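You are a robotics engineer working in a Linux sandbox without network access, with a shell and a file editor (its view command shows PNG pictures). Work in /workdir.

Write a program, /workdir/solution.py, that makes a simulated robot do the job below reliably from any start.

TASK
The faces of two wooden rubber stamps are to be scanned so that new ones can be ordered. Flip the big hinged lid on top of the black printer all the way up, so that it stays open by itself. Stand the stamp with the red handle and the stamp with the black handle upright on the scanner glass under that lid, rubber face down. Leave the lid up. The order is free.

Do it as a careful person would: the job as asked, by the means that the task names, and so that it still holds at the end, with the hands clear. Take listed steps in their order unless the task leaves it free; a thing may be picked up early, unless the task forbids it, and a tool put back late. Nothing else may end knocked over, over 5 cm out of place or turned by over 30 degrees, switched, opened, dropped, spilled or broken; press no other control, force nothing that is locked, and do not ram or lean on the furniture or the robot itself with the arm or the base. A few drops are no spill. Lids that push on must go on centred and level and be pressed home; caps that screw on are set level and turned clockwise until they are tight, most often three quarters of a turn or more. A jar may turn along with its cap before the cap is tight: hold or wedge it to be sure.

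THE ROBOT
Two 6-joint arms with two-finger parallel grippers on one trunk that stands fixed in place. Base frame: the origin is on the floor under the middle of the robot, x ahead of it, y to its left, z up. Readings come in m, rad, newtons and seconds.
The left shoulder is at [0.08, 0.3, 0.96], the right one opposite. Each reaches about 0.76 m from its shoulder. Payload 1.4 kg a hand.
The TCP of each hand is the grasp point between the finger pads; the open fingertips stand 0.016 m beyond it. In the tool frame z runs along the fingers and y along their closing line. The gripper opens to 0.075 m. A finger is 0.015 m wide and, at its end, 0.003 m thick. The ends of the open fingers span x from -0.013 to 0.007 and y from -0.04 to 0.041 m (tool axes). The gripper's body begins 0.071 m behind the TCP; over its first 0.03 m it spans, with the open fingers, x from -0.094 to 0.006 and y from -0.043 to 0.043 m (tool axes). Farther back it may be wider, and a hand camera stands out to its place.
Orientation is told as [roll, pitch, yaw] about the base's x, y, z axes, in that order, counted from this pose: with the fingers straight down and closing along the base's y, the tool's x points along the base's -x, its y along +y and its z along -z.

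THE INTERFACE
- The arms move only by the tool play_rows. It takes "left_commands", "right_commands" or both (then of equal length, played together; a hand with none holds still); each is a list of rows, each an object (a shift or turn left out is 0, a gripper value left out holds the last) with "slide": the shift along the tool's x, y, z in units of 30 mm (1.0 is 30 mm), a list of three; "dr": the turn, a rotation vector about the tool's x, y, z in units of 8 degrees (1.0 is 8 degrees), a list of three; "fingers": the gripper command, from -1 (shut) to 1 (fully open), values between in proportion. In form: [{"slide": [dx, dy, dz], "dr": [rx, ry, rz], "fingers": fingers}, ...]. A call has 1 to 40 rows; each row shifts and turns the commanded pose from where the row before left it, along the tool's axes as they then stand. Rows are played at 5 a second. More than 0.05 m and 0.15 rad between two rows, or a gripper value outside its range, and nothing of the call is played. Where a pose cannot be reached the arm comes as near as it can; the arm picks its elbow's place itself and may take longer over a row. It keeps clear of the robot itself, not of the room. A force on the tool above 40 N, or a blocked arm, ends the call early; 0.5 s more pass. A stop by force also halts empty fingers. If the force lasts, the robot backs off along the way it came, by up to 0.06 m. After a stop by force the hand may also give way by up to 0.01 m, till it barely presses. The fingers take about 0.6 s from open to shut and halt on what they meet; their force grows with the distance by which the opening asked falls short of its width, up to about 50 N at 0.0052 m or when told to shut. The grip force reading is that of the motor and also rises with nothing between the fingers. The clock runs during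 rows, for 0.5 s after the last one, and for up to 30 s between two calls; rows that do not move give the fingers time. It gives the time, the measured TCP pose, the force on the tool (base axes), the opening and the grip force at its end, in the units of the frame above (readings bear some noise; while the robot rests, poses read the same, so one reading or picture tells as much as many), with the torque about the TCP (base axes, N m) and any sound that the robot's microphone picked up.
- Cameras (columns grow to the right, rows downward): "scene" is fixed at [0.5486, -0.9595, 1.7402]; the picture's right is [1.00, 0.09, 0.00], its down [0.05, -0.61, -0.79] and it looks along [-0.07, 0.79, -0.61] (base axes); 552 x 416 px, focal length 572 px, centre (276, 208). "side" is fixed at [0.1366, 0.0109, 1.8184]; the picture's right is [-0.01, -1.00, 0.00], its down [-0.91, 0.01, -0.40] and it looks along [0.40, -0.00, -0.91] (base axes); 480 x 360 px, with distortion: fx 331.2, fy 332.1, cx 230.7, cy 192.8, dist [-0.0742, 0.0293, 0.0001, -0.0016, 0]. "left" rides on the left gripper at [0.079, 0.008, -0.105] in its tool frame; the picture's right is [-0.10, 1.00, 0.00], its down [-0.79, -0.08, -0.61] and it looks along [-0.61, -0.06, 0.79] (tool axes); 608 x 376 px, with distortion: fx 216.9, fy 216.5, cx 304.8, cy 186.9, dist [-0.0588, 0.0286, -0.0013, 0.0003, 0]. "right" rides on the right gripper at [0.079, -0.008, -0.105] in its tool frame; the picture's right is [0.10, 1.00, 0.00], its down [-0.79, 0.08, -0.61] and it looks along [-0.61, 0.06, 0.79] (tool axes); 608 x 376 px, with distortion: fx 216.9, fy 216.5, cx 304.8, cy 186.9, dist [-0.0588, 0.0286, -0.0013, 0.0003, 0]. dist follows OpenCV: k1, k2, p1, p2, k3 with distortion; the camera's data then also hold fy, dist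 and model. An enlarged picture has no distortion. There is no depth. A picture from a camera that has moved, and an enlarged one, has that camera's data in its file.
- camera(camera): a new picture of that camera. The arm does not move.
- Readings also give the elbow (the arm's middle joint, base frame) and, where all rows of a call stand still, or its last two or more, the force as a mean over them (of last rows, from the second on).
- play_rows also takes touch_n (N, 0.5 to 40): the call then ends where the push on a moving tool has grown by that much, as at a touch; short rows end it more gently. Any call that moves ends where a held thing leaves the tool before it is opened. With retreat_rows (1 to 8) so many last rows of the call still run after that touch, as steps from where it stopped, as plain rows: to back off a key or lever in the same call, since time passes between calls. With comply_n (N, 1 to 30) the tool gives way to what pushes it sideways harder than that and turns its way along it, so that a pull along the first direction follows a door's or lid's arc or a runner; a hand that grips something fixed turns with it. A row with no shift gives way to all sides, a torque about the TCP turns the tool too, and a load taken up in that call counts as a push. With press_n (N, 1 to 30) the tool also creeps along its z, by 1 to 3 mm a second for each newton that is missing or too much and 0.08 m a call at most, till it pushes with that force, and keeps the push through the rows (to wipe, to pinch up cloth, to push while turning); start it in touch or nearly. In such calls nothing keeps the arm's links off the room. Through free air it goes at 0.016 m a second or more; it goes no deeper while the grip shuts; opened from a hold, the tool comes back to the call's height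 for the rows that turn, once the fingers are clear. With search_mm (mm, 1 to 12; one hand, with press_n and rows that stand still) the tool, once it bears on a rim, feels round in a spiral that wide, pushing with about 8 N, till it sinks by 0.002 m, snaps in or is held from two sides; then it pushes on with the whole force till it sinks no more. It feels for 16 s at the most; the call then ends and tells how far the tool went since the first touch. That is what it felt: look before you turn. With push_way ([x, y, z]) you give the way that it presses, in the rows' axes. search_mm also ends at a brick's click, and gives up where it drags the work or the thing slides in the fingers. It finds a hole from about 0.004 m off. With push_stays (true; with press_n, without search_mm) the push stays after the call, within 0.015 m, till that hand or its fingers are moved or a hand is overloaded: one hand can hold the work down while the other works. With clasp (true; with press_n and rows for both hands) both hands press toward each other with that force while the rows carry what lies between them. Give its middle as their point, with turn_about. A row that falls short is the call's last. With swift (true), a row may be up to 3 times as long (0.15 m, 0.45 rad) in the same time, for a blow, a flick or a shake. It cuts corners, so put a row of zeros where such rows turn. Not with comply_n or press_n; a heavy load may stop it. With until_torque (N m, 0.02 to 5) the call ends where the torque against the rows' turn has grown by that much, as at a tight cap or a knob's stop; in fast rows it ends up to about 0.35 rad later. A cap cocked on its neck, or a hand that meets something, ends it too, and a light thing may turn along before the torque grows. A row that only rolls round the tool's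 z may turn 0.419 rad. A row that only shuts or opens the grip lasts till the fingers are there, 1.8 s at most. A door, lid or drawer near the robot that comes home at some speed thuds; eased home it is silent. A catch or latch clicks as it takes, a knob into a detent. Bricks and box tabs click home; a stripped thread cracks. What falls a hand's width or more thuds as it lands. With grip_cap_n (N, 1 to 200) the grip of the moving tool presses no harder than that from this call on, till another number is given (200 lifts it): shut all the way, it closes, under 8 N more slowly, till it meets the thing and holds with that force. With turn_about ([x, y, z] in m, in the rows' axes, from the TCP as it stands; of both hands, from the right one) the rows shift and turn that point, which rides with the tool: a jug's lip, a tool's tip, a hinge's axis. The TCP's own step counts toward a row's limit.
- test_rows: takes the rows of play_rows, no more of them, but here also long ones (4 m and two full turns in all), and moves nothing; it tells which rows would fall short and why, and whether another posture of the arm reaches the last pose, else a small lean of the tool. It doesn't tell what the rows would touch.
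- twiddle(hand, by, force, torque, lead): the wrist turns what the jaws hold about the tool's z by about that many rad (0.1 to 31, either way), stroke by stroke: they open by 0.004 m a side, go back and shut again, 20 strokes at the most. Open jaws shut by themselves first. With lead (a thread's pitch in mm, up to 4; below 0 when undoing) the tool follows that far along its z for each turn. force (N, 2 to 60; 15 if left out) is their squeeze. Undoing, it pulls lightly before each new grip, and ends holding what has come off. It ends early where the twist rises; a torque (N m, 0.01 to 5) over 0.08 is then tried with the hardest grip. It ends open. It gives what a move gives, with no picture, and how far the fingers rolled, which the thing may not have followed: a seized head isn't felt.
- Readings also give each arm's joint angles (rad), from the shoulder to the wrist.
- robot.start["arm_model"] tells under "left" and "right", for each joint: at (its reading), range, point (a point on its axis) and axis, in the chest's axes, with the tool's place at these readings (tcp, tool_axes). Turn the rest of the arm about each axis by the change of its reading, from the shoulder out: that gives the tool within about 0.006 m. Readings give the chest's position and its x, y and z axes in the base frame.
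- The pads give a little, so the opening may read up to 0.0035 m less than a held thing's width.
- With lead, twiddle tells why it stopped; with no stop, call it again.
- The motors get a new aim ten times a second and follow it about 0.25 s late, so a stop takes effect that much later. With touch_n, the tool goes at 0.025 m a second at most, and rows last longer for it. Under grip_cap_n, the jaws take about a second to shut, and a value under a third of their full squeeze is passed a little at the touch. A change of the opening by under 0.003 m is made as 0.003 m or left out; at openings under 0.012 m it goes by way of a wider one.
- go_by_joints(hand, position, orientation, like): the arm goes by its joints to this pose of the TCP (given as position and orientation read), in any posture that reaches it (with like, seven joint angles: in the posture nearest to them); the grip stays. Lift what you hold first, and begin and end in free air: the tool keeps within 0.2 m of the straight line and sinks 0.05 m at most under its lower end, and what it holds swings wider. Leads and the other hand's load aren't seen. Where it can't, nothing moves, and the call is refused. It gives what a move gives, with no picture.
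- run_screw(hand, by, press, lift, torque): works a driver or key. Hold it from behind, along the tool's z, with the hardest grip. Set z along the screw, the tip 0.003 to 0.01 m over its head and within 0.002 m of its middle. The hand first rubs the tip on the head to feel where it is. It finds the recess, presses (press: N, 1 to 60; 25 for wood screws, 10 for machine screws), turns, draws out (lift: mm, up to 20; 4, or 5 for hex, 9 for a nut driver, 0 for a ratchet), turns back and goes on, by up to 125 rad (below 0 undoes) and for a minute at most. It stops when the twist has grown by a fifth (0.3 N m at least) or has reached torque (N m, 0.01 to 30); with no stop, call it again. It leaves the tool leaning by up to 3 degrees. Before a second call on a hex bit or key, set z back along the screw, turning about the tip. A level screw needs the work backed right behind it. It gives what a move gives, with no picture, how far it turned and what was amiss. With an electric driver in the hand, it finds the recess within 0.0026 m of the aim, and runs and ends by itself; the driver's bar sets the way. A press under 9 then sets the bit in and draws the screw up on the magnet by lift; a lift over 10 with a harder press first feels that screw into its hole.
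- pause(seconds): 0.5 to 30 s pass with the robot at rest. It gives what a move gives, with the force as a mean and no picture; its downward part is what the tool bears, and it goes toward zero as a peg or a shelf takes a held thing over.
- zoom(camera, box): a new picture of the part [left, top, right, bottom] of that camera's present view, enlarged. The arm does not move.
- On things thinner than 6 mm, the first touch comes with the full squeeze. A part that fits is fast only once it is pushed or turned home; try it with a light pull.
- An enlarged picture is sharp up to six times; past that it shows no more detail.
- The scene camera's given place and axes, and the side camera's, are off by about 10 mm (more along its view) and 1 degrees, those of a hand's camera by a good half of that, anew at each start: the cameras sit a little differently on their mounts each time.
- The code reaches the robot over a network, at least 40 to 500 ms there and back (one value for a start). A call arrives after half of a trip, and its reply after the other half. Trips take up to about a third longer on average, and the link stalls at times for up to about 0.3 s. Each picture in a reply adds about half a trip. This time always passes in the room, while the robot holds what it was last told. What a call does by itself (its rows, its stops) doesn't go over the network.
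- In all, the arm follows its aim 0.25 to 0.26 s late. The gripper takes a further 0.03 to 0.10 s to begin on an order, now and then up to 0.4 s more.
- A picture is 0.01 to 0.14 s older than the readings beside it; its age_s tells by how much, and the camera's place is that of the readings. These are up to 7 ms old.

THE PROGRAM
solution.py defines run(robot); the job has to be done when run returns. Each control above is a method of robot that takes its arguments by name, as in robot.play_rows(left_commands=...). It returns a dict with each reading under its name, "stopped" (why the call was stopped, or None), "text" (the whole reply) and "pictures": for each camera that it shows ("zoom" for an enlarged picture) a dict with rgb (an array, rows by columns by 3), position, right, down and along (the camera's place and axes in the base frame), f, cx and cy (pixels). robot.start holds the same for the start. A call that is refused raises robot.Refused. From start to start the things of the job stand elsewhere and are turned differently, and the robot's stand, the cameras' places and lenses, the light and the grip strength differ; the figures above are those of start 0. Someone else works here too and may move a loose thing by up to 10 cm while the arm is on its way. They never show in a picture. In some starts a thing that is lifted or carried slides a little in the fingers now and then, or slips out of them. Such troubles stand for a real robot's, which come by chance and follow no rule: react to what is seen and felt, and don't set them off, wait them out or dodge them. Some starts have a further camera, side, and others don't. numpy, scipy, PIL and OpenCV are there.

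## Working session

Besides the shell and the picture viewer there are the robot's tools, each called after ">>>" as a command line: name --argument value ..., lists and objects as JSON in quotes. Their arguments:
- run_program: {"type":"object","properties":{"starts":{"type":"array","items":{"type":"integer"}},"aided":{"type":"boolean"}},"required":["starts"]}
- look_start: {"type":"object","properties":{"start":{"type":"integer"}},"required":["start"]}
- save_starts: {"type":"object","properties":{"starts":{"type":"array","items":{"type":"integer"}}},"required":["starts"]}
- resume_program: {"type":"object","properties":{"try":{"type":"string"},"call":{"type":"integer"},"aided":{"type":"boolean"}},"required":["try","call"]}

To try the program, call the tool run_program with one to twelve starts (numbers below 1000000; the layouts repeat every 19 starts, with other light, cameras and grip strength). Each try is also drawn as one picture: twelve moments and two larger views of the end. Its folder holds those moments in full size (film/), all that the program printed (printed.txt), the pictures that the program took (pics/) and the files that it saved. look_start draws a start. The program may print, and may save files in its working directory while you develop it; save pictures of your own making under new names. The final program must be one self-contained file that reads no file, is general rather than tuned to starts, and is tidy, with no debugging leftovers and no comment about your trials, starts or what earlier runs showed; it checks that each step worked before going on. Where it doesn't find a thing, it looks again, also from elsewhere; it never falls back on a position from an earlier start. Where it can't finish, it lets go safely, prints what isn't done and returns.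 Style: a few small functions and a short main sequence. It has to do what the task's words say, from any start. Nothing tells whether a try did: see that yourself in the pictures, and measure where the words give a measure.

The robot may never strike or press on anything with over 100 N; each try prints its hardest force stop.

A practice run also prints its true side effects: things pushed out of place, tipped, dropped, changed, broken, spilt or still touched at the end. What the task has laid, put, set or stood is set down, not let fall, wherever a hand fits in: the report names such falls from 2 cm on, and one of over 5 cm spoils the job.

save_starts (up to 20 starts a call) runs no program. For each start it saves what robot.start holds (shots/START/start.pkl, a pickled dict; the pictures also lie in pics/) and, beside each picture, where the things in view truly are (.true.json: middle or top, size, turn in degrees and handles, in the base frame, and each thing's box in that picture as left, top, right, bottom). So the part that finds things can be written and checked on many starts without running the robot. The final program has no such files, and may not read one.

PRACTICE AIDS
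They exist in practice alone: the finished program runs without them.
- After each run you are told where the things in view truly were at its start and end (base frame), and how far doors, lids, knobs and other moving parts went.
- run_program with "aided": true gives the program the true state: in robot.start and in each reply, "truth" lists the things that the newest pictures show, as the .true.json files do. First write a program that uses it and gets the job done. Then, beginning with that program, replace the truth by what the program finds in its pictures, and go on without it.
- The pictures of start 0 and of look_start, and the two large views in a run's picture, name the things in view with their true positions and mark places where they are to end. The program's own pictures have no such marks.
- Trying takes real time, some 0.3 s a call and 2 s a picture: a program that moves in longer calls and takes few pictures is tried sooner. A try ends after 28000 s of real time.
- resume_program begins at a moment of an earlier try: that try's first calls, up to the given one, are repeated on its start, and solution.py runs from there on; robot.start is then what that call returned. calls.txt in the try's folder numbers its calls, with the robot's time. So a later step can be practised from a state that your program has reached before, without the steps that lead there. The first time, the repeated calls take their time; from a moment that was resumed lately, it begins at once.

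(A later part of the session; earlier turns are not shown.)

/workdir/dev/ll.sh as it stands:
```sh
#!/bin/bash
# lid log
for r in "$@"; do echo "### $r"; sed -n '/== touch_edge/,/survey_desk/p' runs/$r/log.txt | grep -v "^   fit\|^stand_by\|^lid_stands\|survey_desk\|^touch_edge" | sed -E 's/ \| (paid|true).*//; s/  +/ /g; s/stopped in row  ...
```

View /workdir/runs/056_start4011/film.png

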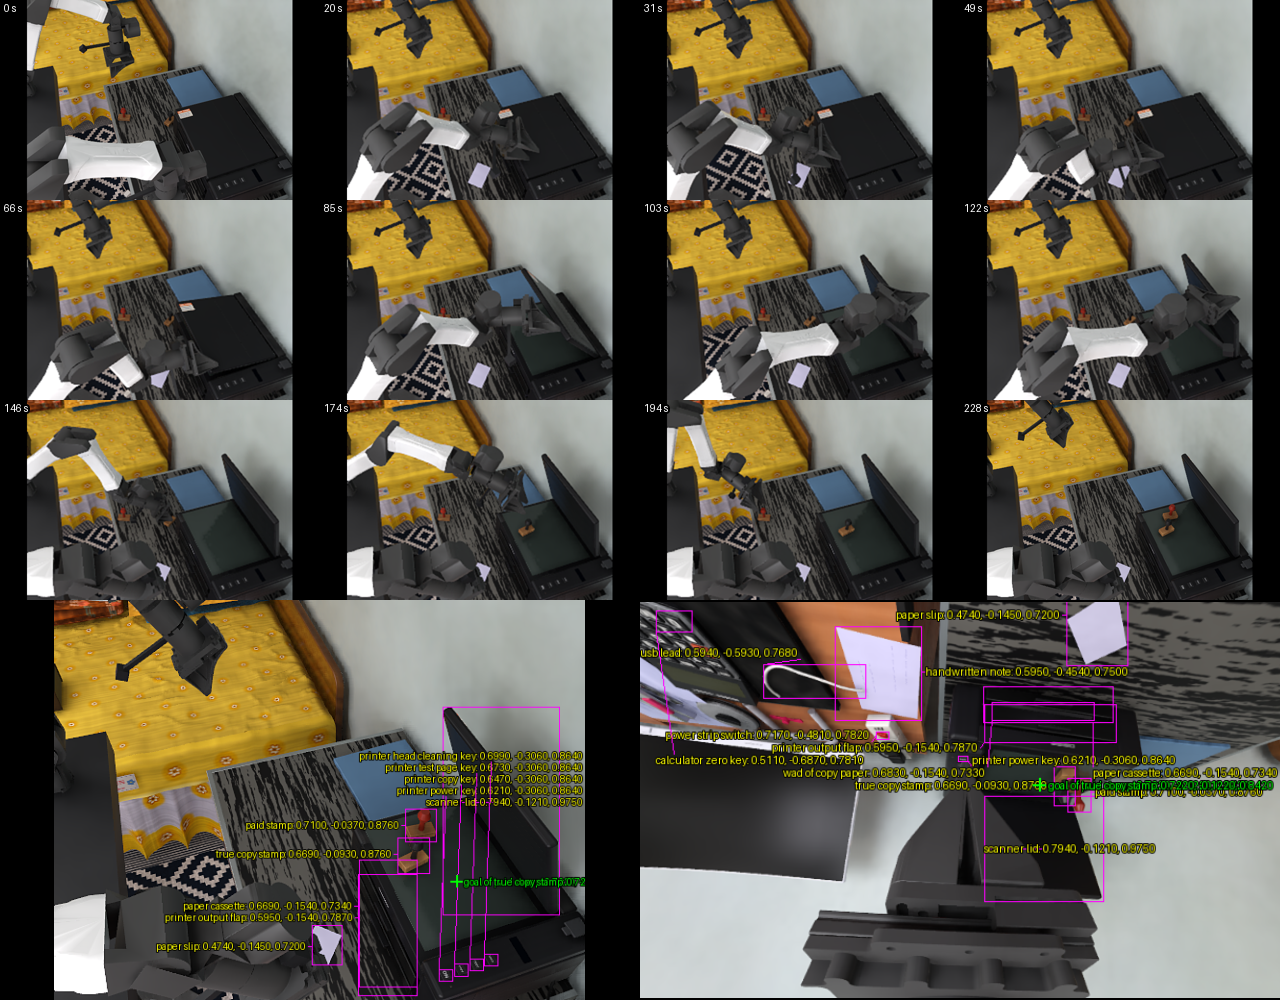

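View /workdir/runs/056_start4017/film.png

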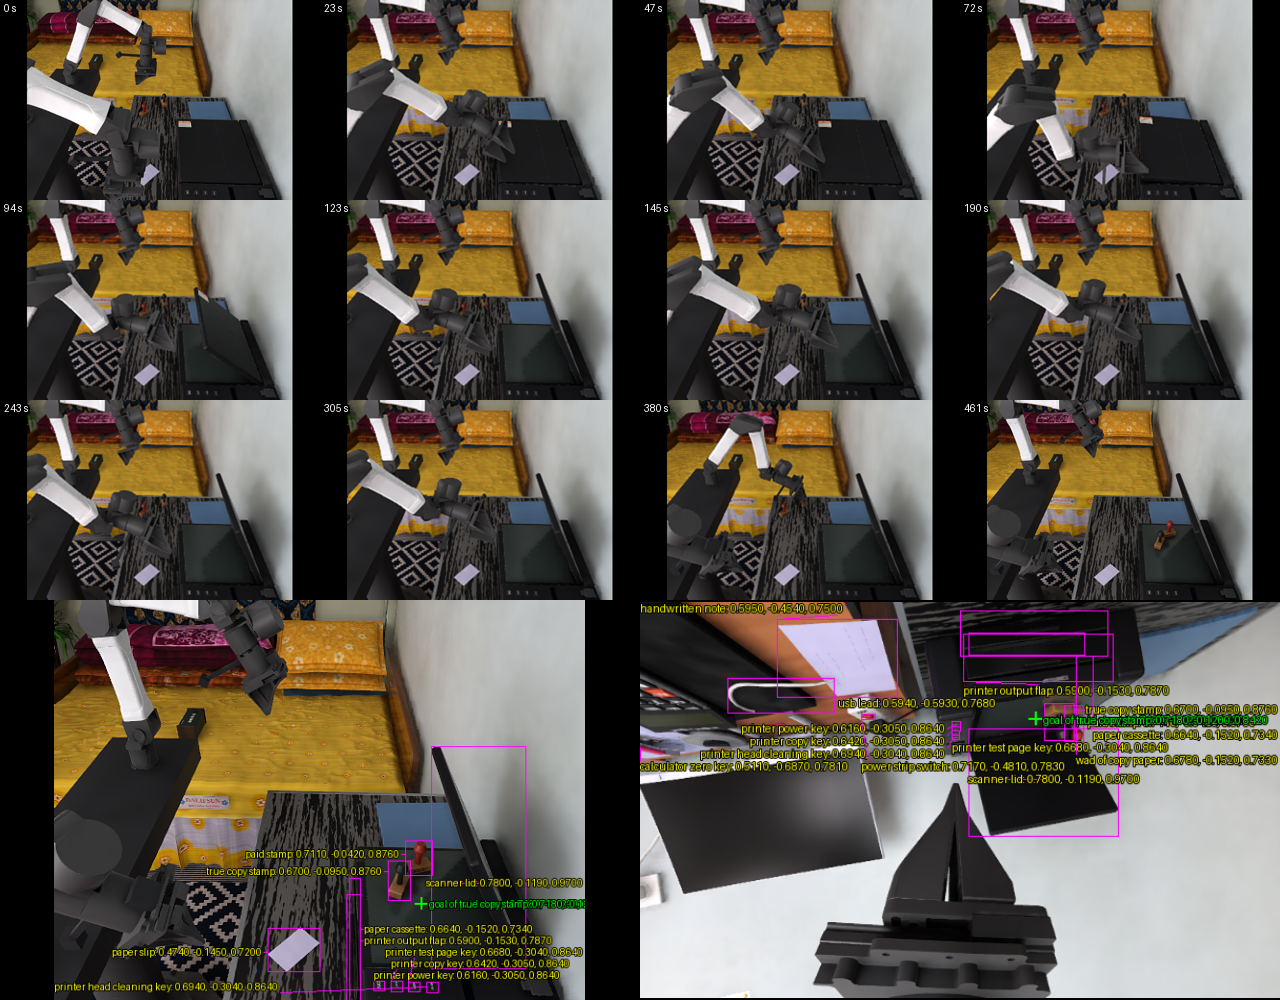

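```bash
cd /workdir && cat dev/main.py dev/wrap.py > solution.py; head -c 3000 runs/056_start4017/calls.txt
```

```text
1 2.7 s play_rows
2 2.9 s camera
3 5.3 s play_rows
4 5.6 s camera
5 8.4 s play_rows
6 8.7 s camera
7 9.2 s zoom
8 12.6 s play_rows
9 15.4 s play_rows
10 17.6 s play_rows
11 21.3 s play_rows
12 23.1 s play_rows
13 25.3 s play_rows
14 26.7 s play_rows
15 28.3 s play_rows
16 29.5 s play_rows
17 30.7 s play_rows
18 31.9 s play_rows
19 33.1 s play_rows
20 34.3 s play_rows
21 35.6 s play_rows
22 36.9 s play_rows
23 38.1 s play_rows
24 39.3 s play_rows
25 40.5 s play_rows
26 41.6 s play_rows
27 42.8 s play_rows
28 44.0 s play_rows
29 47.0 s play_rows
30 50.4 s play_rows
31 51.8 s play_rows
32 53.2 s play_rows
33 54.8 s play_rows
34 56.6 s play_rows
35 58.0 s play_rows
36 60.6 s play_rows
37 62.2 s play_rows
38 64.0 s play_rows
39 65.9 s play_rows
40 68.5 s play_rows
41 70.3 s play_rows
42 72.1 s play_rows
43 74.3 s play_rows
44 75.8 s play_rows
45 77.6 s play_rows
46 79.4 s play_rows
47 82.2 s play_rows
48 84.4 s play_rows
49 87.0 s play_rows
50 89.4 s play_rows
51 92.2 s play_rows
52 94.5 s play_rows
53 96.5 s play_rows
54 99.7 s play_rows
55 101.2 s play_rows
56 110.1 s play_rows
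57 111.5 s play_rows
58 112.8 s play_rows
59 116.6 s play_rows
60 119.6 s play_rows
61 121.8 s play_rows
62 123.2 s play_rows
63 124.8 s play_rows
64 126.0 s play_rows
65 127.3 s play_rows
66 128.5 s play_rows
67 129.7 s play_rows
68 130.9 s play_rows
69 132.1 s play_rows
70 133.3 s play_rows
71 134.5 s play_rows
72 135.7 s play_rows
73 136.9 s play_rows
74 138.2 s play_rows
75 139.4 s play_rows
76 140.6 s play_rows
77 141.8 s play_rows
78 143.0 s play_rows
79 144.2 s play_rows
80 145.5 s play_rows
81 146.7 s play_rows
82 147.9 s play_rows
83 149.0 s play_rows
84 151.4 s play_rows
85 152.9 s play_rows
86 154.9 s play_rows
87 158.0 s play_rows
88 160.1 s play_rows
89 168.9 s play_rows
90 170.3 s play_rows
91 171.5 s play_rows
92 172.7 s play_rows
93 176.4 s play_rows
94 179.4 s play_rows
95 181.7 s play_rows
96 183.1 s play_rows
97 184.7 s play_rows
98 185.9 s play_rows
99 187.1 s play_rows
100 188.2 s play_rows
101 189.5 s play_rows
102 190.7 s play_rows
103 192.0 s play_rows
104 193.1 s play_rows
105 194.3 s play_rows
106 195.5 s play_rows
107 196.7 s play_rows
108 197.9 s play_rows
109 199.1 s play_rows
110 200.4 s play_rows
111 201.5 s play_rows
112 202.8 s play_rows
113 204.1 s play_rows
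114 205.2 s play_rows
115 206.4 s play_rows
116 207.7 s play_rows
117 209.0 s play_rows
118 211.6 s play_rows
119 213.2 s play_rows
120 215.2 s play_rows
121 218.6 s play_rows
122 220.6 s play_rows
123 229.4 s play_rows
124 230.8 s play_rows
125 232.3 s play_rows
126 236.1 s play_rows
127 239.1 s play_rows
128 241.4 s play_rows
129 242.8 s play_rows
130 244.4 s play_rows
131 245.6 s play_rows
132 246.9 s play_rows
133 248.1 s play_rows
134 249.3 s play_rows
135 250.5 s play_rows
136 251.7 s play_rows
137 252.9 s play_rows
138 254.1 s play_rows
139 255.4 s play_rows
140 256.6 s play_rows
141 257.8 s play_rows
142 259.0 s play_rows
143 260.2 s play_rows
144 261.5 s play_rows
145 262.7 s pla
```

>>> run_program --starts '[4011,4017]' --aided true

```text
start 4011: the program ran to its end; ended at 217 s after 152 calls; force stops 0; side effects: none; picture: runs/057_start4011/film.png
truly, at the start (base frame, m): scanner lid middle [0.714, -0.12, 0.855], turned to -0.0 degrees (shut 0.0, open 88.0); paid stamp middle [0.41, 0.15, 0.754], turned 158.0 degrees; scanner glass top [0.713, -0.12, 0.842], turned -90.0 degrees; true copy stamp middle [0.592, 0.072, 0.754], turned -146.0 degrees; printer power key middle [0.611, -0.304, 0.864], slid to -0.0 (shut 0.0, open 0.002); paper slip middle [0.474, -0.145, 0.72], its own corners [[0.465, -0.195, 0.72], [0.524, -0.13, 0.72], [0.484, -0.094, 0.72], [0.425, -0.159, 0.72]], 100% lying open; printer copy key middle [0.637, -0.304, 0.864], slid to -0.0 (shut 0.0, open 0.002); printer output flap middle [0.585, -0.152, 0.787], turned to 0.0 degrees (shut 0.0, open 88.0); printer test page key middle [0.663, -0.304, 0.864], slid to -0.0 (shut 0.0, open 0.002); handwritten note middle [0.595, -0.454, 0.75], its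 own corners [[0.502, -0.502, 0.75], [0.676, -0.521, 0.75], [0.688, -0.406, 0.75], [0.514, -0.388, 0.75]], 100% lying open; printer head cleaning key middle [0.689, -0.304, 0.864], slid to -0.0 (shut 0.0, open 0.002); paper cassette middle [0.659, -0.152, 0.734], slid to 0.0 (shut 0.0, open 0.165); wad of copy paper middle [0.673, -0.152, 0.733], turned -90.0 degrees; usb lead middle [0.594, -0.593, 0.768]; printer middle [0.731, -0.152, 0.794], turned -90.0 degrees; printer cord middle [0.78, -0.388, 0.763]
truly, at the end (base frame, m): scanner lid middle [0.835, -0.119, 0.987], turned to 88.0 degrees (shut 0.0, open 88.0); paid stamp middle [0.705, -0.042, 0.876], turned 129.0 degrees; scanner glass top [0.72, -0.118, 0.842], turned -91.0 degrees; true copy stamp middle [0.666, -0.093, 0.876], turned -168.0 degrees; printer power key middle [0.615, -0.3, 0.864], slid to -0.0 (shut 0.0, open 0.002); printer copy key middle [0.641, -0.3, 0.864], slid to -0.0 (shut 0.0, open 0.002); printer test page key middle [0.667, -0.301, 0.864], slid to -0.0 (shut 0.0, open 0.002); paper slip middle [0.474, -0.145, 0.72], its own corners [[0.465, -0.195, 0.72], [0.524, -0.13, 0.72], [0.484, -0.094, 0.72], [0.425, -0.159, 0.72]], 100% lying open; printer head cleaning key middle [0.693, -0.301, 0.864], slid to -0.0 (shut 0.0, open 0.002); printer output flap middle [0.592, -0.148, 0.787], turned to 0.0 degrees (shut 0.0, open 88.0); handwritten note middle [0.595, -0.454, 0.75], its own corners [[0.502, -0.502, 0.75], [0.676, -0.521, 0.75], [0.688, -0.406, 0.75], [0.514, -0.388, 0.75]], 100% lying open; usb lead middle [0.594, -0.593, 0.768]; paper cassette middle [0.666, -0.149, 0.734], slid to 0.0 (shut 0.0, open 0.165); power strip switch middle [0.717, -0.481, 0.783], turned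 to 12.0 degrees (shut -12.0, open 12.0); wad of copy paper middle [0.68, -0.149, 0.733], turned -91.0 degrees; calculator zero key middle [0.511, -0.687, 0.781], slid to -0.0 (shut 0.0, open 0.002)
truly, parts that move: scanner lid turns from 0 (shut) to 88 (open) degrees: -0 at the start, -0 to 88 on the way, 88 at the end; printer power key slides from 0 (shut) to 2 (open) mm: -0 at the start, -0 to -0 on the way, -0 at the end; printer copy key slides from 0 (shut) to 2 (open) mm: -0 at the start, -0 to -0 on the way, -0 at the end; printer output flap turns from 0 (shut) to 88 (open) degrees: 0 at the start, 0 to 0 on the way, 0 at the end; printer test page key slides from 0 (shut) to 2 (open) mm: -0 at the start, -0 to -0 on the way, -0 at the end; printer head cleaning key slides from 0 (shut) to 2 (open) mm: -0 at the start, -0 to -0 on the way, -0 at the end; paper cassette slides from 0 (shut) to 165 (open) mm: 0 at the start, 0 to 0 on the way, 0 at the end; ink port flap turns from 0 (shut) to 100 (open) degrees: -0 at the start, -0 to -0 on the way, -0 at the end

start 4017: the program ran to its end; ended at 251 s after 158 calls; force stops 0; side effects: none; picture: runs/057_start4017/film.png
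truly, at the start (base frame, m): scanner lid middle [0.714, -0.12, 0.855], turned to -0.0 degrees (shut 0.0, open 88.0); paid stamp middle [0.433, 0.215, 0.754], turned 44.0 degrees; scanner glass top [0.713, -0.12, 0.842], turned -90.0 degrees; true copy stamp middle [0.533, 0.302, 0.754], turned 100.0 degrees; printer power key middle [0.611, -0.304, 0.864], slid to -0.0 (shut 0.0, open 0.002); paper slip middle [0.474, -0.145, 0.72], its own corners [[0.465, -0.195, 0.72], [0.524, -0.13, 0.72], [0.484, -0.094, 0.72], [0.425, -0.159, 0.72]], 100% lying open; printer copy key middle [0.637, -0.304, 0.864], slid to -0.0 (shut 0.0, open 0.002); printer output flap middle [0.585, -0.152, 0.787], turned to 0.0 degrees (shut 0.0, open 88.0); printer test page key middle [0.663, -0.304, 0.864], slid to -0.0 (shut 0.0, open 0.002); handwritten note middle [0.595, -0.454, 0.75], its own corners [[0.502, -0.502, 0.75], [0.676, -0.521, 0.75], [0.688, -0.406, 0.75], [0.514, -0.388, 0.75]], 100% lying open; printer head cleaning key middle [0.689, -0.304, 0.864], slid to -0.0 (shut 0.0, open 0.002); paper cassette middle [0.659, -0.152, 0.734], slid to 0.0 (shut 0.0, open 0.165); wad of copy paper middle [0.673, -0.152, 0.733], turned -90.0 degrees; usb lead middle [0.594, -0.593, 0.768]; power strip switch middle [0.717, -0.481, 0.783], turned to 12.0 degrees (shut -12.0, open 12.0); printer middle [0.731, -0.152, 0.794], turned -90.0 degrees
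truly, at the end (base frame, m): scanner lid middle [0.834, -0.119, 0.987], turned to 88.0 degrees (shut 0.0, open 88.0); paid stamp middle [0.711, -0.038, 0.876], turned 17.0 degrees; scanner glass top [0.72, -0.122, 0.842], turned -89.0 degrees; true copy stamp middle [0.667, -0.1, 0.876], turned 68.0 degrees; printer power key middle [0.621, -0.307, 0.864], slid to -0.0 (shut 0.0, open 0.002); printer copy key middle [0.647, -0.307, 0.864], slid to -0.0 (shut 0.0, open 0.002); printer test page key middle [0.673, -0.306, 0.864], slid to -0.0 (shut 0.0, open 0.002); paper slip middle [0.474, -0.145, 0.72], its own corners [[0.465, -0.195, 0.72], [0.524, -0.13, 0.72], [0.484, -0.094, 0.72], [0.425, -0.159, 0.72]], 100% lying open; printer output flap middle [0.593, -0.155, 0.787], turned to 0.0 degrees (shut 0.0, open 88.0); printer head cleaning key middle [0.699, -0.306, 0.864], slid to -0.0 (shut 0.0, open 0.002); handwritten note middle [0.595, -0.454, 0.75], its own corners [[0.502, -0.502, 0.75], [0.676, -0.52, 0.75], [0.688, -0.406, 0.75], [0.514, -0.388, 0.75]], 100% lying open; usb lead middle [0.594, -0.593, 0.768]; paper cassette middle [0.666, -0.154, 0.734], slid to 0.0 (shut 0.0, open 0.165); power strip switch middle [0.717, -0.476, 0.783], turned to 12.0 degrees (shut -12.0, open 12.0); wad of copy paper middle [0.68, -0.154, 0.733], turned -89.0 degrees; calculator zero key middle [0.511, -0.687, 0.781], slid to -0.0 (shut 0.0, open 0.002)
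truly, parts that move: scanner lid turns from 0 (shut) to 88 (open) degrees: -0 at the start, -0 to 88 on the way, 88 at the end; printer power key slides from 0 (shut) to 2 (open) mm: -0 at the start, -0 to -0 on the way, -0 at the end; printer copy key slides from 0 (shut) to 2 (open) mm: -0 at the start, -0 to -0 on the way, -0 at the end; printer output flap turns from 0 (shut) to 88 (open) degrees: 0 at the start, 0 to 0 on the way, 0 at the end; printer test page key slides from 0 (shut) to 2 (open) mm: -0 at the start, -0 to -0 on the way, -0 at the end; printer head cleaning key slides from 0 (shut) to 2 (open) mm: -0 at the start, -0 to -0 on the way, -0 at the end; paper cassette slides from 0 (shut) to 165 (open) mm: 0 at the start, 0 to 0 on the way, 0 at the end; power strip switch turns from -12 (shut) to 12 (open) degrees: 12 at the start, 12 to 12 on the way, 12 at the end
```

```bash
cd /workdir && W=220 dev/ll.sh 057_start4011 057_start4017
```

```text
### 057_start4011
== touch_edge 0.0058664203421401094
12 x pr:544 t64 [ 0.0454 -0.0835 0.0038] e [-2.7 -2.7 -9.9] F [-3. -2. 2.] el117 lid 7.6 0.839
== pr True
raise_lid:589 t65 [ 0.0494 -0.083 0.0038] e [ -8.5 -3.4 -42.8] F [-5. -3. -5.] el103 lid 7.6 0.839
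raise_lid:590 t66 [ 0.0498 -0.0838 0.0167] e [ -7. -1.9 -52.9] F [ 4. 0. -10.] el103 lid 10.5 0.839
sw:569 t67 [ 0.0513 -0.0866 0.0264] e [-10.7 -2.3 -58.7] F [-7. -1. -7.] el100 lid 13.1 0.839
sw:569 t69 [ 0.0582 -0.0861 0.0553] e [-11.6 -2.6 -64.6] F [-4. 1. -8.] el98 lid 21.0 0.839
raise_lid:592 t71 [-0.0171 -0.0858 0.0508] e [ 2.3 0.4 -4.5] F [ 4. 2. -3.] el119 lid 21.6 0.839
raise_lid:594 t72 [-0.0176 -0.1025 0.0284] e [0.8 1.5 5.4] F [1. 2. 0.] el122 lid 21.6 0.839
raise_lid:595 t74 [ 0.0589 -0.1044 0.0265] e [-2.7 -0.2 5.5] F [-6. -2. 3.] el102 lid 21.6 0.839
sw:569 t76 [ 0.0874 -0.0984 0.068 ] e [ -8.9 4.4 -18.2] F [-13. -3. -3.] el94 lid 31.5 0.846
sw:569 t78 [ 0.1065 -0.0971 0.0742] e [ -7. 6.1 -44.7] F [ 1. 3. -3.] el96 lid 32.6 0.846
sw:569 t79 [ 0.1149 -0.0985 0.0771] e [ -8.4 4.4 -73.1] F [-2. 2. -7.] el96 lid 34.4 0.846
sw:569 t80 [ 0.1228 -0.0986 0.0908] e [ -4.7 4.7 -91. ] F [-4. -0. -8.] el95 lid 39.4 0.846
sw:569 t82 [ 0.137 -0.0996 0.115 ] e [ 0.7 5. -90.8] F [-4. 1. -7.] el93 lid 48.5 0.846
sw:569 t83 [ 0.1595 -0.1004 0.1439] e [ 2.4 7.9 -68.4] F [-6. 1. -4.] el87 lid 60.0 0.846
sw:569 t84 [ 0.191 -0.1013 0.1608] e [ 0.2 12.3 -36.2] F [-13. -0. -2.] el76 lid 71.4 0.846
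ease_home:579 t93 [ 0.2149 -0.1 0.1677] e [-2.8 1.5 6.6] F [-12. -1. 1.] el64 lid 79.3 0.846
ease_home:579 t94 [ 0.2169 -0.0999 0.1685] e [-2.7 1.6 7.4] F [-10. -0. 2.] el63 lid 80.0 0.846
ease_home:579 t96 [ 0.2184 -0.1001 0.1687] e [-3.4 1.4 7.6] F [-11. -2. 1.] el62 lid 80.5 0.846
ease_home:579 t97 [ 0.2205 -0.0998 0.169 ] e [-3.2 1.7 7.9] F [-11. -1. 1.] el61 lid 81.1 0.846
ease_home:579 t98 [ 0.2227 -0.1002 0.1697] e [-3. 1.4 8.5] F [-10. -0. 0.] el60 lid 81.9 0.846
ease_home:579 t99 [ 0.2236 -0.0999 0.1701] e [-4. 1.7 8.9] F [-11. -1. 1.] el59 lid 82.2 0.846
ease_home:579 t100 [ 0.2271 -0.1001 0.1703] e [-2.7 1.4 9.1] F [-18. -2. 1.] el57 lid 83.3 0.846
ease_home:579 t102 [ 0.2285 -0.1 0.171 ] e [-3.2 1.5 9.8] F [-11. -2. 1.] el56 lid 83.8 0.846
ease_home:579 t103 [ 0.2303 -0.1 0.1715] e [-3.7 1.5 10.5] F [-12. -0. 1.] el55 lid 84.4 0.846
ease_home:579 t104 [ 0.2325 -0.0997 0.1719] e [-3.4 1.8 10.9] F [-13. -2. 1.] el54 lid 85.1 0.846
ease_home:579 t105 [ 0.2347 -0.0998 0.1722] e [-3.1 1.8 11.2] F [-12. -0. 0.] el52 lid 85.8 0.846
ease_home:579 t106 [ 0.2372 -0.1 0.1722] e [-2.5 1.6 11.2] F [-20. -2. 1.] el51 lid 86.6 0.846
ease_home:579 t107 [ 0.2387 -0.0998 0.1729] e [-3.2 1.7 11.8] F [-12. -0. 1.] el50 lid 87.1 0.846
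ease_home:579 t108 [ 0.2407 -0.0998 0.1731] e [-3.1 1.7 12. ] F [-15. -0. 1.] el48 lid 87.7 0.846
ease_home:579 t110 [ 0.2422 -0.0998 0.1728] e [-3.6 1.7 11.7] F [-23. -2. -0.] el47 lid 88.0 0.846
== raise_lid True
open_lid:611 t112 [ 0.1844 -0.1008 0.1602] e [ 2.2 -1.1 -12.1] F [ 8. 2. -2.] el79 lid 88.0 0.846
open_lid:613 t114 [-0.0575 -0.0849 0.1066] e [ 3.1 -0.6 -10.1] F [ 4. 1. -3.] el110 lid 88.0 0.846
== lid_stands True
open_lid:617 t119 [ 0.3823 -0.3214 1.0014] e [ 2.5 -1.2 1.5] F [ 3. -1. 2.] el115 lid 88.0 0.846
== lid_stands True
== measure_stamp ([0.96], ('red', array([0.4142, 0.1599, 0.7383]), array([-0.04, -0.04, 1. ])))
== measure_stamp ([0.87], ('black', array([0.5868, 0.077 , 0.7438]), array([-0.06, -0.04, 1. ])))
== measure_stamp ([], None)
### 057_start4017
== touch_edge 0.0075893727149704375
17 x pr:544 t78 [ 0.0521 -0.0867 0.0059] e [ -6.1 -2.7 -23.1] F [-6. -1. -2.] el117 lid 10.4 0.843
== pr True
raise_lid:589 t80 [ 0.0513 -0.0934 0.017 ] e [-13.9 -10.8 -33.6] F [-19. -9. -0.] el103 lid 11.4 0.843
raise_lid:590 t82 [ 0.0512 -0.0933 0.0344] e [ -9.2 -11. -50.1] F [-2. -2. -8.] el103 lid 15.1 0.843
sw:569 t83 [ 0.0526 -0.0944 0.0425] e [-14.8 -9.9 -52. ] F [ -5. -2. -10.] el99 lid 17.2 0.843
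sw:569 t84 [ 0.0562 -0.0943 0.0554] e [-15.1 -10.5 -60.2] F [-4. -1. -8.] el98 lid 20.5 0.843
sw:569 t85 [ 0.0626 -0.0938 0.0716] e [-11.4 -10.5 -55.9] F [-9. -3. -6.] el97 lid 25.3 0.843
raise_lid:592 t87 [-0.0155 -0.0948 0.0743] e [ 1.5 -1.1 2.5] F [ 4. 0. -3.] el119 lid 26.0 0.843
raise_lid:594 t89 [-0.0158 -0.103 0.0325] e [ 1. 1.4 10.3] F [-0. -1. 3.] el122 lid 26.0 0.843
raise_lid:595 t91 [ 0.0629 -0.1047 0.0315] e [-0.5 -0.5 11.2] F [-5. -2. 3.] el101 lid 26.0 0.843
sw:569 t93 [ 0.0901 -0.1048 0.0659] e [ -9.9 -2.1 -25.1] F [-9. -2. -6.] el94 lid 31.7 0.843
sw:569 t94 [ 0.1067 -0.1011 0.0765] e [ -9.2 2.3 -47.1] F [ 2. 3. -8.] el96 lid 33.1 0.843
sw:569 t96 [ 0.117 -0.1014 0.0882] e [ -9.3 1.8 -66.7] F [-3. 1. -4.] el96 lid 37.9 0.843
sw:569 t97 [ 0.1311 -0.1014 0.11 ] e [ -4.2 2.4 -72.5] F [-7. -0. -5.] el94 lid 45.9 0.843
sw:569 t98 [ 0.1503 -0.1022 0.1348] e [ -2.9 3.9 -62.4] F [-9. -1. -4.] el89 lid 55.7 0.843
sw:569 t100 [ 0.1774 -0.1026 0.1532] e [ -2. 7.4 -42.9] F [-10. -1. -2.] el81 lid 66.3 0.843
sw:569 t101 [ 0.1927 -0.103 0.1608] e [ -2.6 9.1 -30. ] F [-13. -0. -1.] el75 lid 71.8 0.843
ease_home:579 t110 [ 0.2156 -0.1016 0.168 ] e [-4. 1.4 7.1] F [-10. -0. 0.] el63 lid 79.2 0.843
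ease_home:579 t111 [ 0.2171 -0.1016 0.1681] e [-4.4 1.5 7.2] F [-12. -1. 0.] el63 lid 79.6 0.843
ease_home:579 t112 [ 0.2189 -0.1017 0.1683] e [-4.6 1.3 7.4] F [-18. -2. 1.] el61 lid 80.3 0.843
ease_home:579 t114 [ 0.2208 -0.1018 0.1694] e [-4.6 1.3 8.5] F [-12. -1. -0.] el60 lid 81.0 0.843
ease_home:579 t115 [ 0.223 -0.1019 0.1693] e [-4.6 1.2 8.3] F [-19. -1. 0.] el59 lid 81.6 0.843
ease_home:579 t116 [ 0.2247 -0.1016 0.1702] e [-4.7 1.4 9.1] F [-12. -1. 0.] el58 lid 82.2 0.843
ease_home:579 t118 [ 0.2267 -0.1017 0.1706] e [-4.7 1.4 9.5] F [-12. -1. 0.] el57 lid 82.9 0.843
ease_home:579 t119 [ 0.2303 -0.1016 0.1711] e [-3.3 1.5 10.1] F [-20. -2. 1.] el54 lid 84.0 0.843
ease_home:579 t120 [ 0.2319 -0.1015 0.1715] e [-3.6 1.6 10.4] F [-16. -1. 1.] el53 lid 84.6 0.843
ease_home:579 t122 [ 0.2326 -0.1016 0.1718] e [-4.9 1.6 10.7] F [-17. -1. 0.] el53 lid 84.7 0.843
ease_home:579 t123 [ 0.2357 -0.1014 0.1726] e [-4. 1.6 11.4] F [-13. -1. -0.] el51 lid 85.8 0.843
ease_home:579 t124 [ 0.2382 -0.1012 0.173 ] e [-3.3 1.9 11.7] F [-13. -1. 0.] el49 lid 86.6 0.843
ease_home:579 t126 [ 0.2398 -0.1016 0.1732] e [-3.7 1.5 11.9] F [-11. -1. 0.] el48 lid 87.1 0.843
ease_home:579 t127 [ 0.241 -0.1013 0.1731] e [-4.4 1.8 11.8] F [-21. -2. 0.] el47 lid 87.5 0.843
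ease_home:579 t128 [ 0.2435 -0.1014 0.1733] e [-4.1 1.7 12.2] F [-20. -0. -0.] el45 lid 88.0 0.844
ease_home:579 t130 [ 0.2447 -0.1013 0.1733] e [-4.8 1.8 12.1] F [-19. -1. -1.] el43 lid 88.0 0.845
ease_home:579 t131 [ 0.2464 -0.1016 0.1734] e [-5. 1.6 12.2] F [-19. -2. 0.] el42 lid 88.0 0.846
ease_home:579 t132 [ 0.2477 -0.1014 0.173 ] e [-5.6 1.8 11.8] F [-27. -1. -1.] el41 lid 88.0 0.846
== raise_lid True
open_lid:611 t134 [ 0.1871 -0.1065 0.1729] e [-0.6 -5. -0.2] F [ 9. 1. -3.] el77 lid 88.0 0.846
open_lid:613 t137 [-0.056 -0.0882 0.1124] e [ 3.5 -4.1 -3.4] F [-1. -3. -3.] el112 lid 88.0 0.846
== lid_stands True
open_lid:617 t143 [ 0.3817 -0.3214 1.0008] e [ 1.6 -1.4 0.8] F [4. 1. 4.] el117 lid 88.0 0.846
== lid_stands True
== measure_stamp ([0.94], ('red', array([0.4356, 0.2119, 0.7451]), array([-0.01, 0. , 1. ])))
== measure_stamp ([0.87, 0.59], ('black', array([0.5316, 0.2945, 0.7494]), array([-0.01, 0.01, 1. ])))
```

```bash
cd /workdir && sed -n 28,110p runs/056_start4011/calls.txt | tr '\n' ';' | sed 's/ s play_rows//g'; echo; cat runs/056_start4011/printed.txt; ls runs/056_start4011/film runs/056_start4011/pics
```

```text
28 42.7;29 46.0;30 47.3;31 48.6;32 50.1;33 51.8;34 53.1;35 55.6;36 57.1;37 58.8;38 60.7;39 62.3;40 64.0;41 65.8;42 68.3;43 70.2;44 72.3;45 74.2;46 75.8;47 78.1;48 80.8;49 84.5;50 86.4;51 87.7;52 96.4;53 97.7;54 98.8;55 99.9;56 101.2;57 102.5;58 103.6;59 104.7;60 106.0;61 107.3;62 108.4;63 109.5;64 110.8;65 112.1;66 113.2;67 114.3;68 115.8;69 117.1;70 118.2;71 119.1;72 120.0;73 122.3;74 124.8;75 126.7;76 126.9 s camera;77 130.2;78 131.1;79 131.2 s camera;80 133.3;81 133.4 s camera;82 133.8 s zoom;83 134.2 s zoom;84 134.6 s zoom;85 137.9;86 138.1 s camera;87 138.4 s zoom;88 140.6;89 142.1;90 142.3 s camera;91 142.6 s zoom;92 144.4;93 145.9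;94 146.1 s camera;95 146.4 s zoom;96 148.0;97 149.5;98 149.7 s camera;99 150.0 s zoom;100 151.7;101 153.2;102 154.5;103 157.2;104 159.4;105 161.4;106 161.5 s camera;107 161.9 s zoom;108 165.0;109 167.5;110 168.4;
runs/056_start4011/film:
00_0s.png
01_20s.png
02_31s.png
03_49s.png
04_66s.png
05_85s.png
06_103s.png
07_122s.png
08_146s.png
09_174s.png
10_194s.png
11_228s.png

runs/056_start4011/pics:
000_left.json
000_left.png
000_right.json
000_right.png
000_scene.json
000_scene.png
000_side.json
000_side.png
002_left.json
002_left.png
005_left.json
005_left.png
007_left.json
007_left.png
008_zoom.json
008_zoom.png
095_left.json
095_left.png
099_left.json
099_left.png
101_left.json
101_left.png
102_zoom.json
102_zoom.png
103_zoom.json
103_zoom.png
104_zoom.json
104_zoom.png
107_left.json
107_left.png
108_zoom.json
108_zoom.png
111_left.json
111_left.png
112_zoom.json
112_zoom.png
116_left.json
116_left.png
117_zoom.json
117_zoom.png
120_left.json
120_left.png
121_zoom.json
121_zoom.png
129_left.json
129_left.png
130_zoom.json
130_zoom.png
141_left.json
141_left.png
142_zoom.json
142_zoom.png
143_zoom.json
143_zoom.png
145_left.json
145_left.png
146_zoom.json
146_zoom.png
147_zoom.json
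147_zoom.png
150_left.json
150_left.png
151_zoom.json
151_zoom.png
154_left.json
154_left.png
155_zoom.json
155_zoom.png
158_left.json
158_left.png
159_zoom.json
159_zoom.png
163_left.json
163_left.png
164_zoom.json
164_zoom.png
172_left.json
172_left.png
173_zoom.json
173_zoom.png
182_left.json
182_left.png
183_zoom.json
183_zoom.png
184_zoom.json
184_zoom.png
```

```bash
cd /workdir && python3 -c "
from PIL import Image
import glob
fs=sorted(glob.glob('runs/056_start4011/film/*.png'))[4:8]
ims=[Image.open(f).convert('RGB') for f in fs]
print(ims[0].size)
w,h=ims[0].size
c=[i.crop((w*0.3,h*0.15,w,h)).resize((int(w*0.7*1.7),int(h*0.85*1.7)),Image.LANCZOS) for i in ims]
W,H=c[0].size
s=Image.new('RGB',(2*W,2*H))
for k,i in enumerate(c): s.paste(i,((k%2)*W,(k//2)*H))
s.save('/tmp/m.png')
fs=sorted(glob.glob('runs/056_start4017/film/*.png'))[2:6]
ims=[Image.open(f).convert('RGB') for f in fs]
c=[i.crop((w*0.3,h*0.15,w,h)).resize((int(w*0.7*1.7),int(h*0.85*1.7)),Image.LANCZOS) for i in ims]
s=Image.new('RGB',(2*W,2*H))
for k,i in enumerate(c): s.paste(i,((k%2)*W,(k//2)*H))
s.save('/tmp/m2.png')
"
```

```text
(640, 400)
```

View /tmp/m.png

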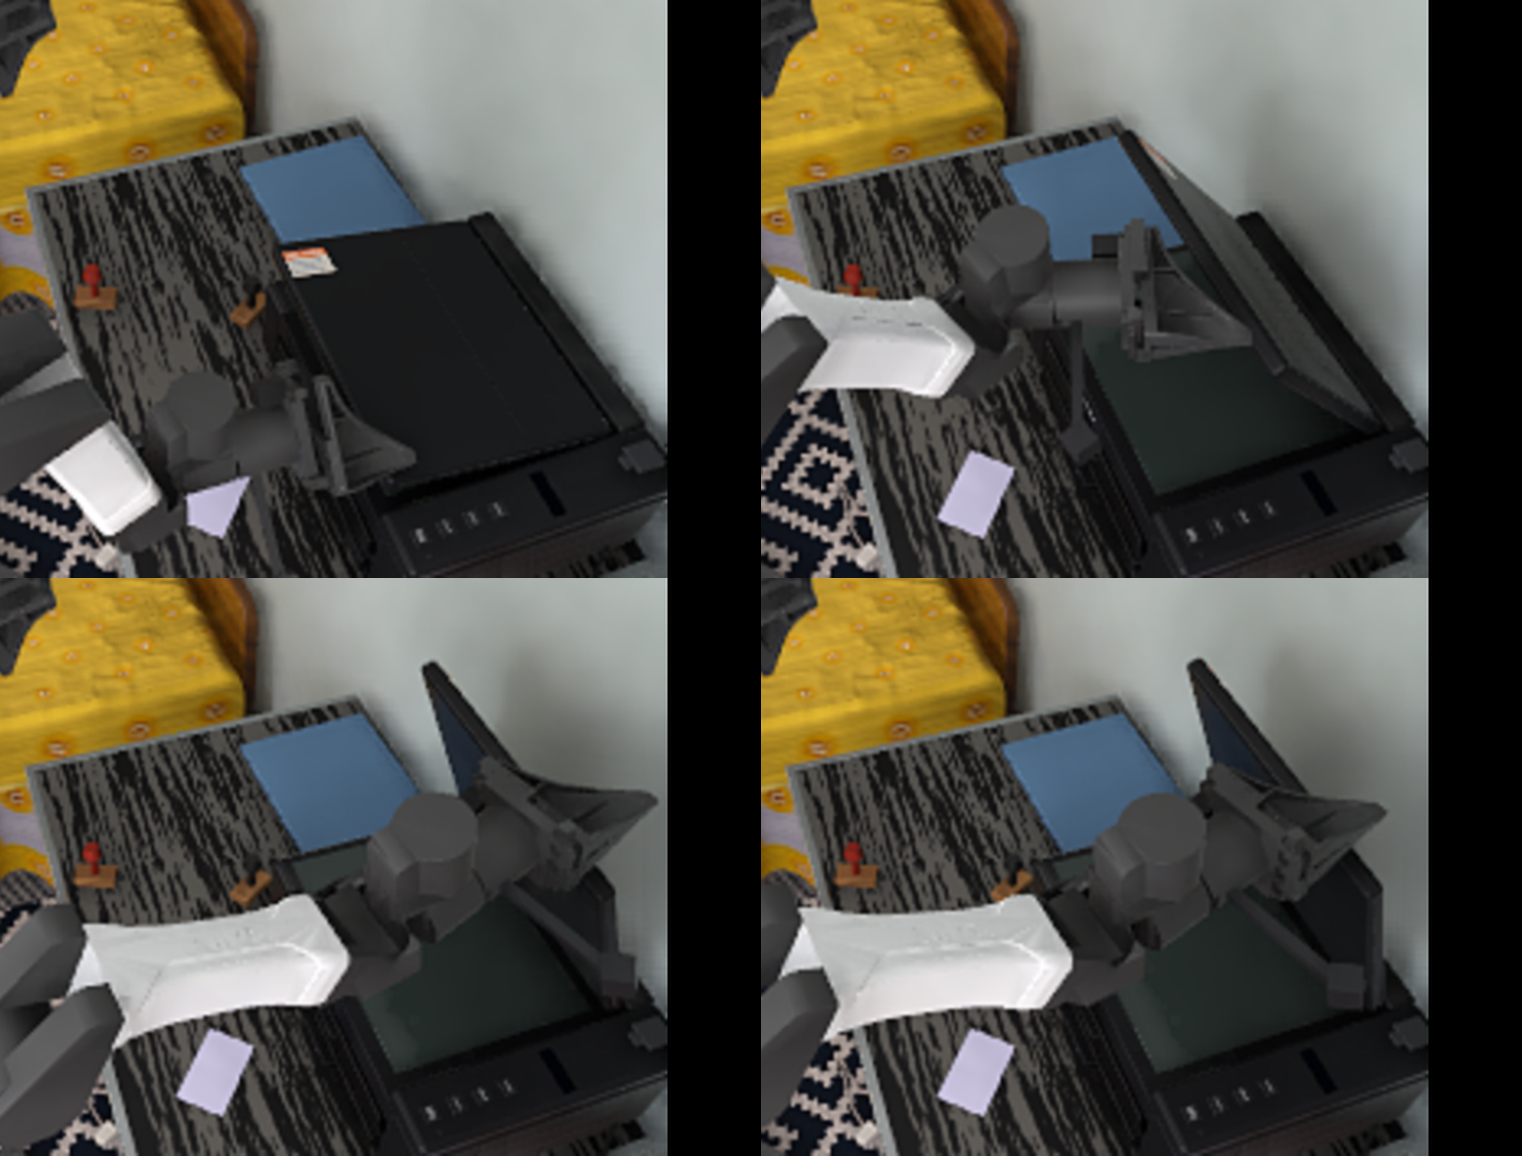

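View /tmp/m2.png

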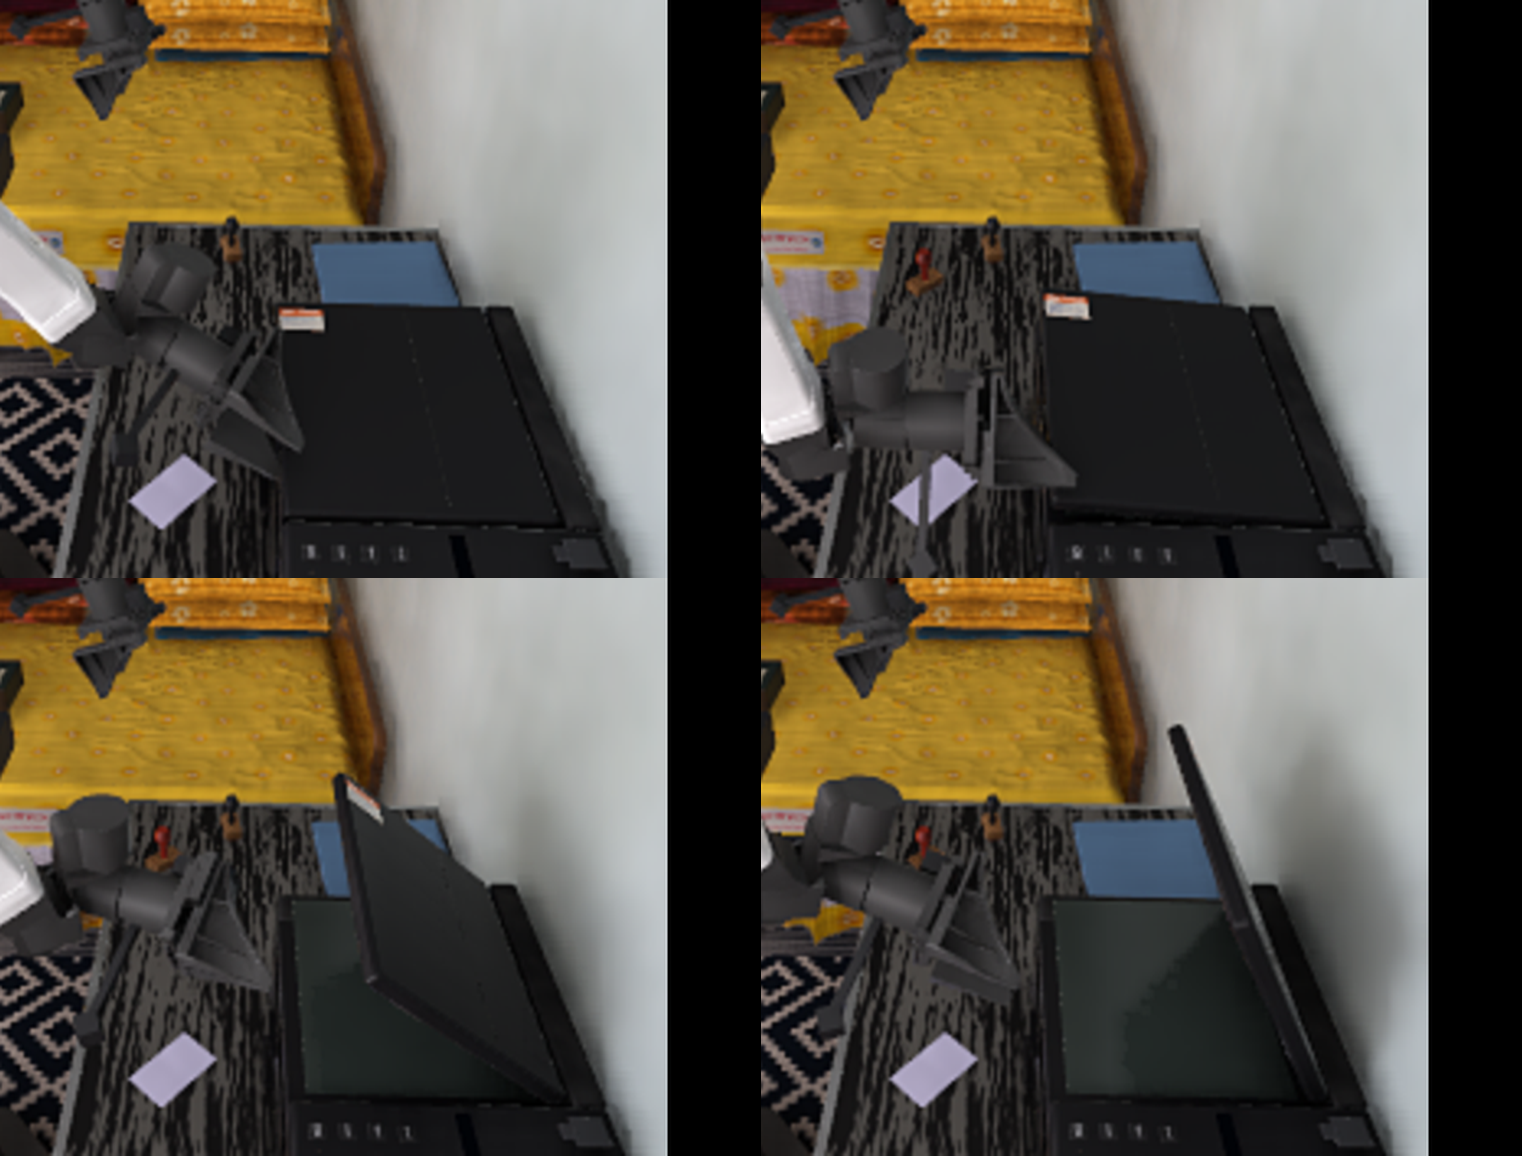

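```bash
cd /workdir && grep -l "OUT-OF-REACH" runs/*/log.txt | wc -l; grep -c "OUT-OF-REACH" runs/*/log.txt | grep -v ":0" | tail -20; for f in $(grep -l "OUT-OF-REACH" runs/*/log.txt | tail -4); do echo "## $f"; grep -B1 -A3 "OUT-OF-REACH" $f | cut -c1-170 | head -14; done
```

```text
2
runs/053_start3013/log.txt:36
runs/054_start3013/log.txt:1
## runs/053_start3013/log.txt
== plan_grasp ('red', -0.0, 'head', -67, 'tilt', 40)
approach:687 t115 [0.5771 0.1987 0.8853] e [ 15.4 -36.4  -0.2] [ 37. -41. -76.] F [-7.  0. -2.] w 0.0598 el18  OUT-OF-REACH lid -0.0 piv [0.789, -0.102] | paid [0.56, 0.2
== approach False
withdraw:761 t117 [0.5747 0.1982 0.8762] e [-2.4 -0.5 -9. ] [0. 1. 0.] F [-16.   1.  -6.] w 0.0449 el23  lid -0.0 piv [0.789, -0.102] | paid [0.56, 0.207, 0.733] y-177 t9
withdraw:762 t118 [0.5753 0.2007 0.8735] e [  3.2 -30.7 -50. ] [ 35. -39. -73.] F [-8.  1. -6.] w 0.0449 el22  OUT-OF-REACH lid -0.0 piv [0.789, -0.102] | paid [0.56, 0.2
withdraw:763 t119 [0.5754 0.2004 0.8738] e [ -15.2    0.3 -130.8] [ 37. -35. -70.] F [-15.   1.  -6.] w 0.0449 el22  OUT-OF-REACH lid -0.0 piv [0.789, -0.102] | paid [0.5
stand_by:201 t122 [0.3456 0.2602 1.031 ] e [-14.4   0.1  41.4] [0. 8. 1.] F [6. 0. 4.] w 0.0 el90  lid -0.0 piv [0.789, -0.102] | paid [0.56, 0.207, 0.733] y-177 t91 | tr
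== measure_stamp ([0.95], ('black', array([0.3655, 0.2806, 0.7255]), array([0.02, 0.06, 1.  ])))
== measure_stamp ([0.81, 0.8], ('red', array([0.5641, 0.1863, 0.7487]), array([-0.2 ,  0.98, -0.02])))
--
== plan_grasp ('red', -0.0, 'head', -67, 'tilt', 40)
approach:687 t131 [0.5234 0.2066 0.899 ] e [-37.2 -33.   12.5] [ 31. -33. -81.] F [-14.   1.  -5.] w 0.0598 el34  OUT-OF-REACH lid -0.0 piv [0.789, -0.102] | paid [0.56, 
== approach False
withdraw:761 t133 [0.5267 0.2056 0.8981] e [ 3.3 -1.  -1. ] [-0. -0.  0.] F [-11.   0.  -4.] w 0.0456 el33  lid -0.0 piv [0.789, -0.102] | paid [0.56, 0.207, 0.733] y-177
## runs/054_start3013/log.txt
withdraw:771 t162 [0.4996 0.2426 0.7591] e [-16.9  -0.4 -21. ] [ 0.  5. -0.] F [ 6. -2. -2.] w 0.0452 el75  lid -0.0 piv [0.789, -0.102] | paid [0.507, 0.24, 0.733] y65 t
withdraw:775 t165 [0.5202 0.2394 0.9731] e [ 11.   -2.  -27.4] [ 0.  1. -0.] F [-12.   2.  -7.] w 0.0452 el36  OUT-OF-REACH lid -0.0 piv [0.789, -0.102] | paid [0.505, 0.
stand_by:209 t167 [0.3476 0.2616 1.0011] e [-12.4   1.5  11.3] [ 0.  4. -0.] F [ 4. -0.  2.] w 0.0102 el101  lid -0.0 piv [0.789, -0.102] | paid [0.505, 0.241, 0.733] y65
== measure_stamp ([0.94], ('black', array([0.3962, 0.2812, 0.7446]), array([-0.03,  0.07,  1.  ])))
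== measure_stamp ([0.86, 0.86], ('red', array([0.4869, 0.2469, 0.7599]), array([ 0.94, -0.33,  0.03])))
```

```bash
cd /workdir && cat > solution.py <<'EOF'
import numpy as np
def run(robot):
    s = robot.start
    print(s["text"][:1500])
    print(s.get("stopped"))
    print([ (t["name"], t.get("now")) for t in s.get("truth", []) or [] if "lid" in t["name"]])
EOF
```

```text
(no output)
```

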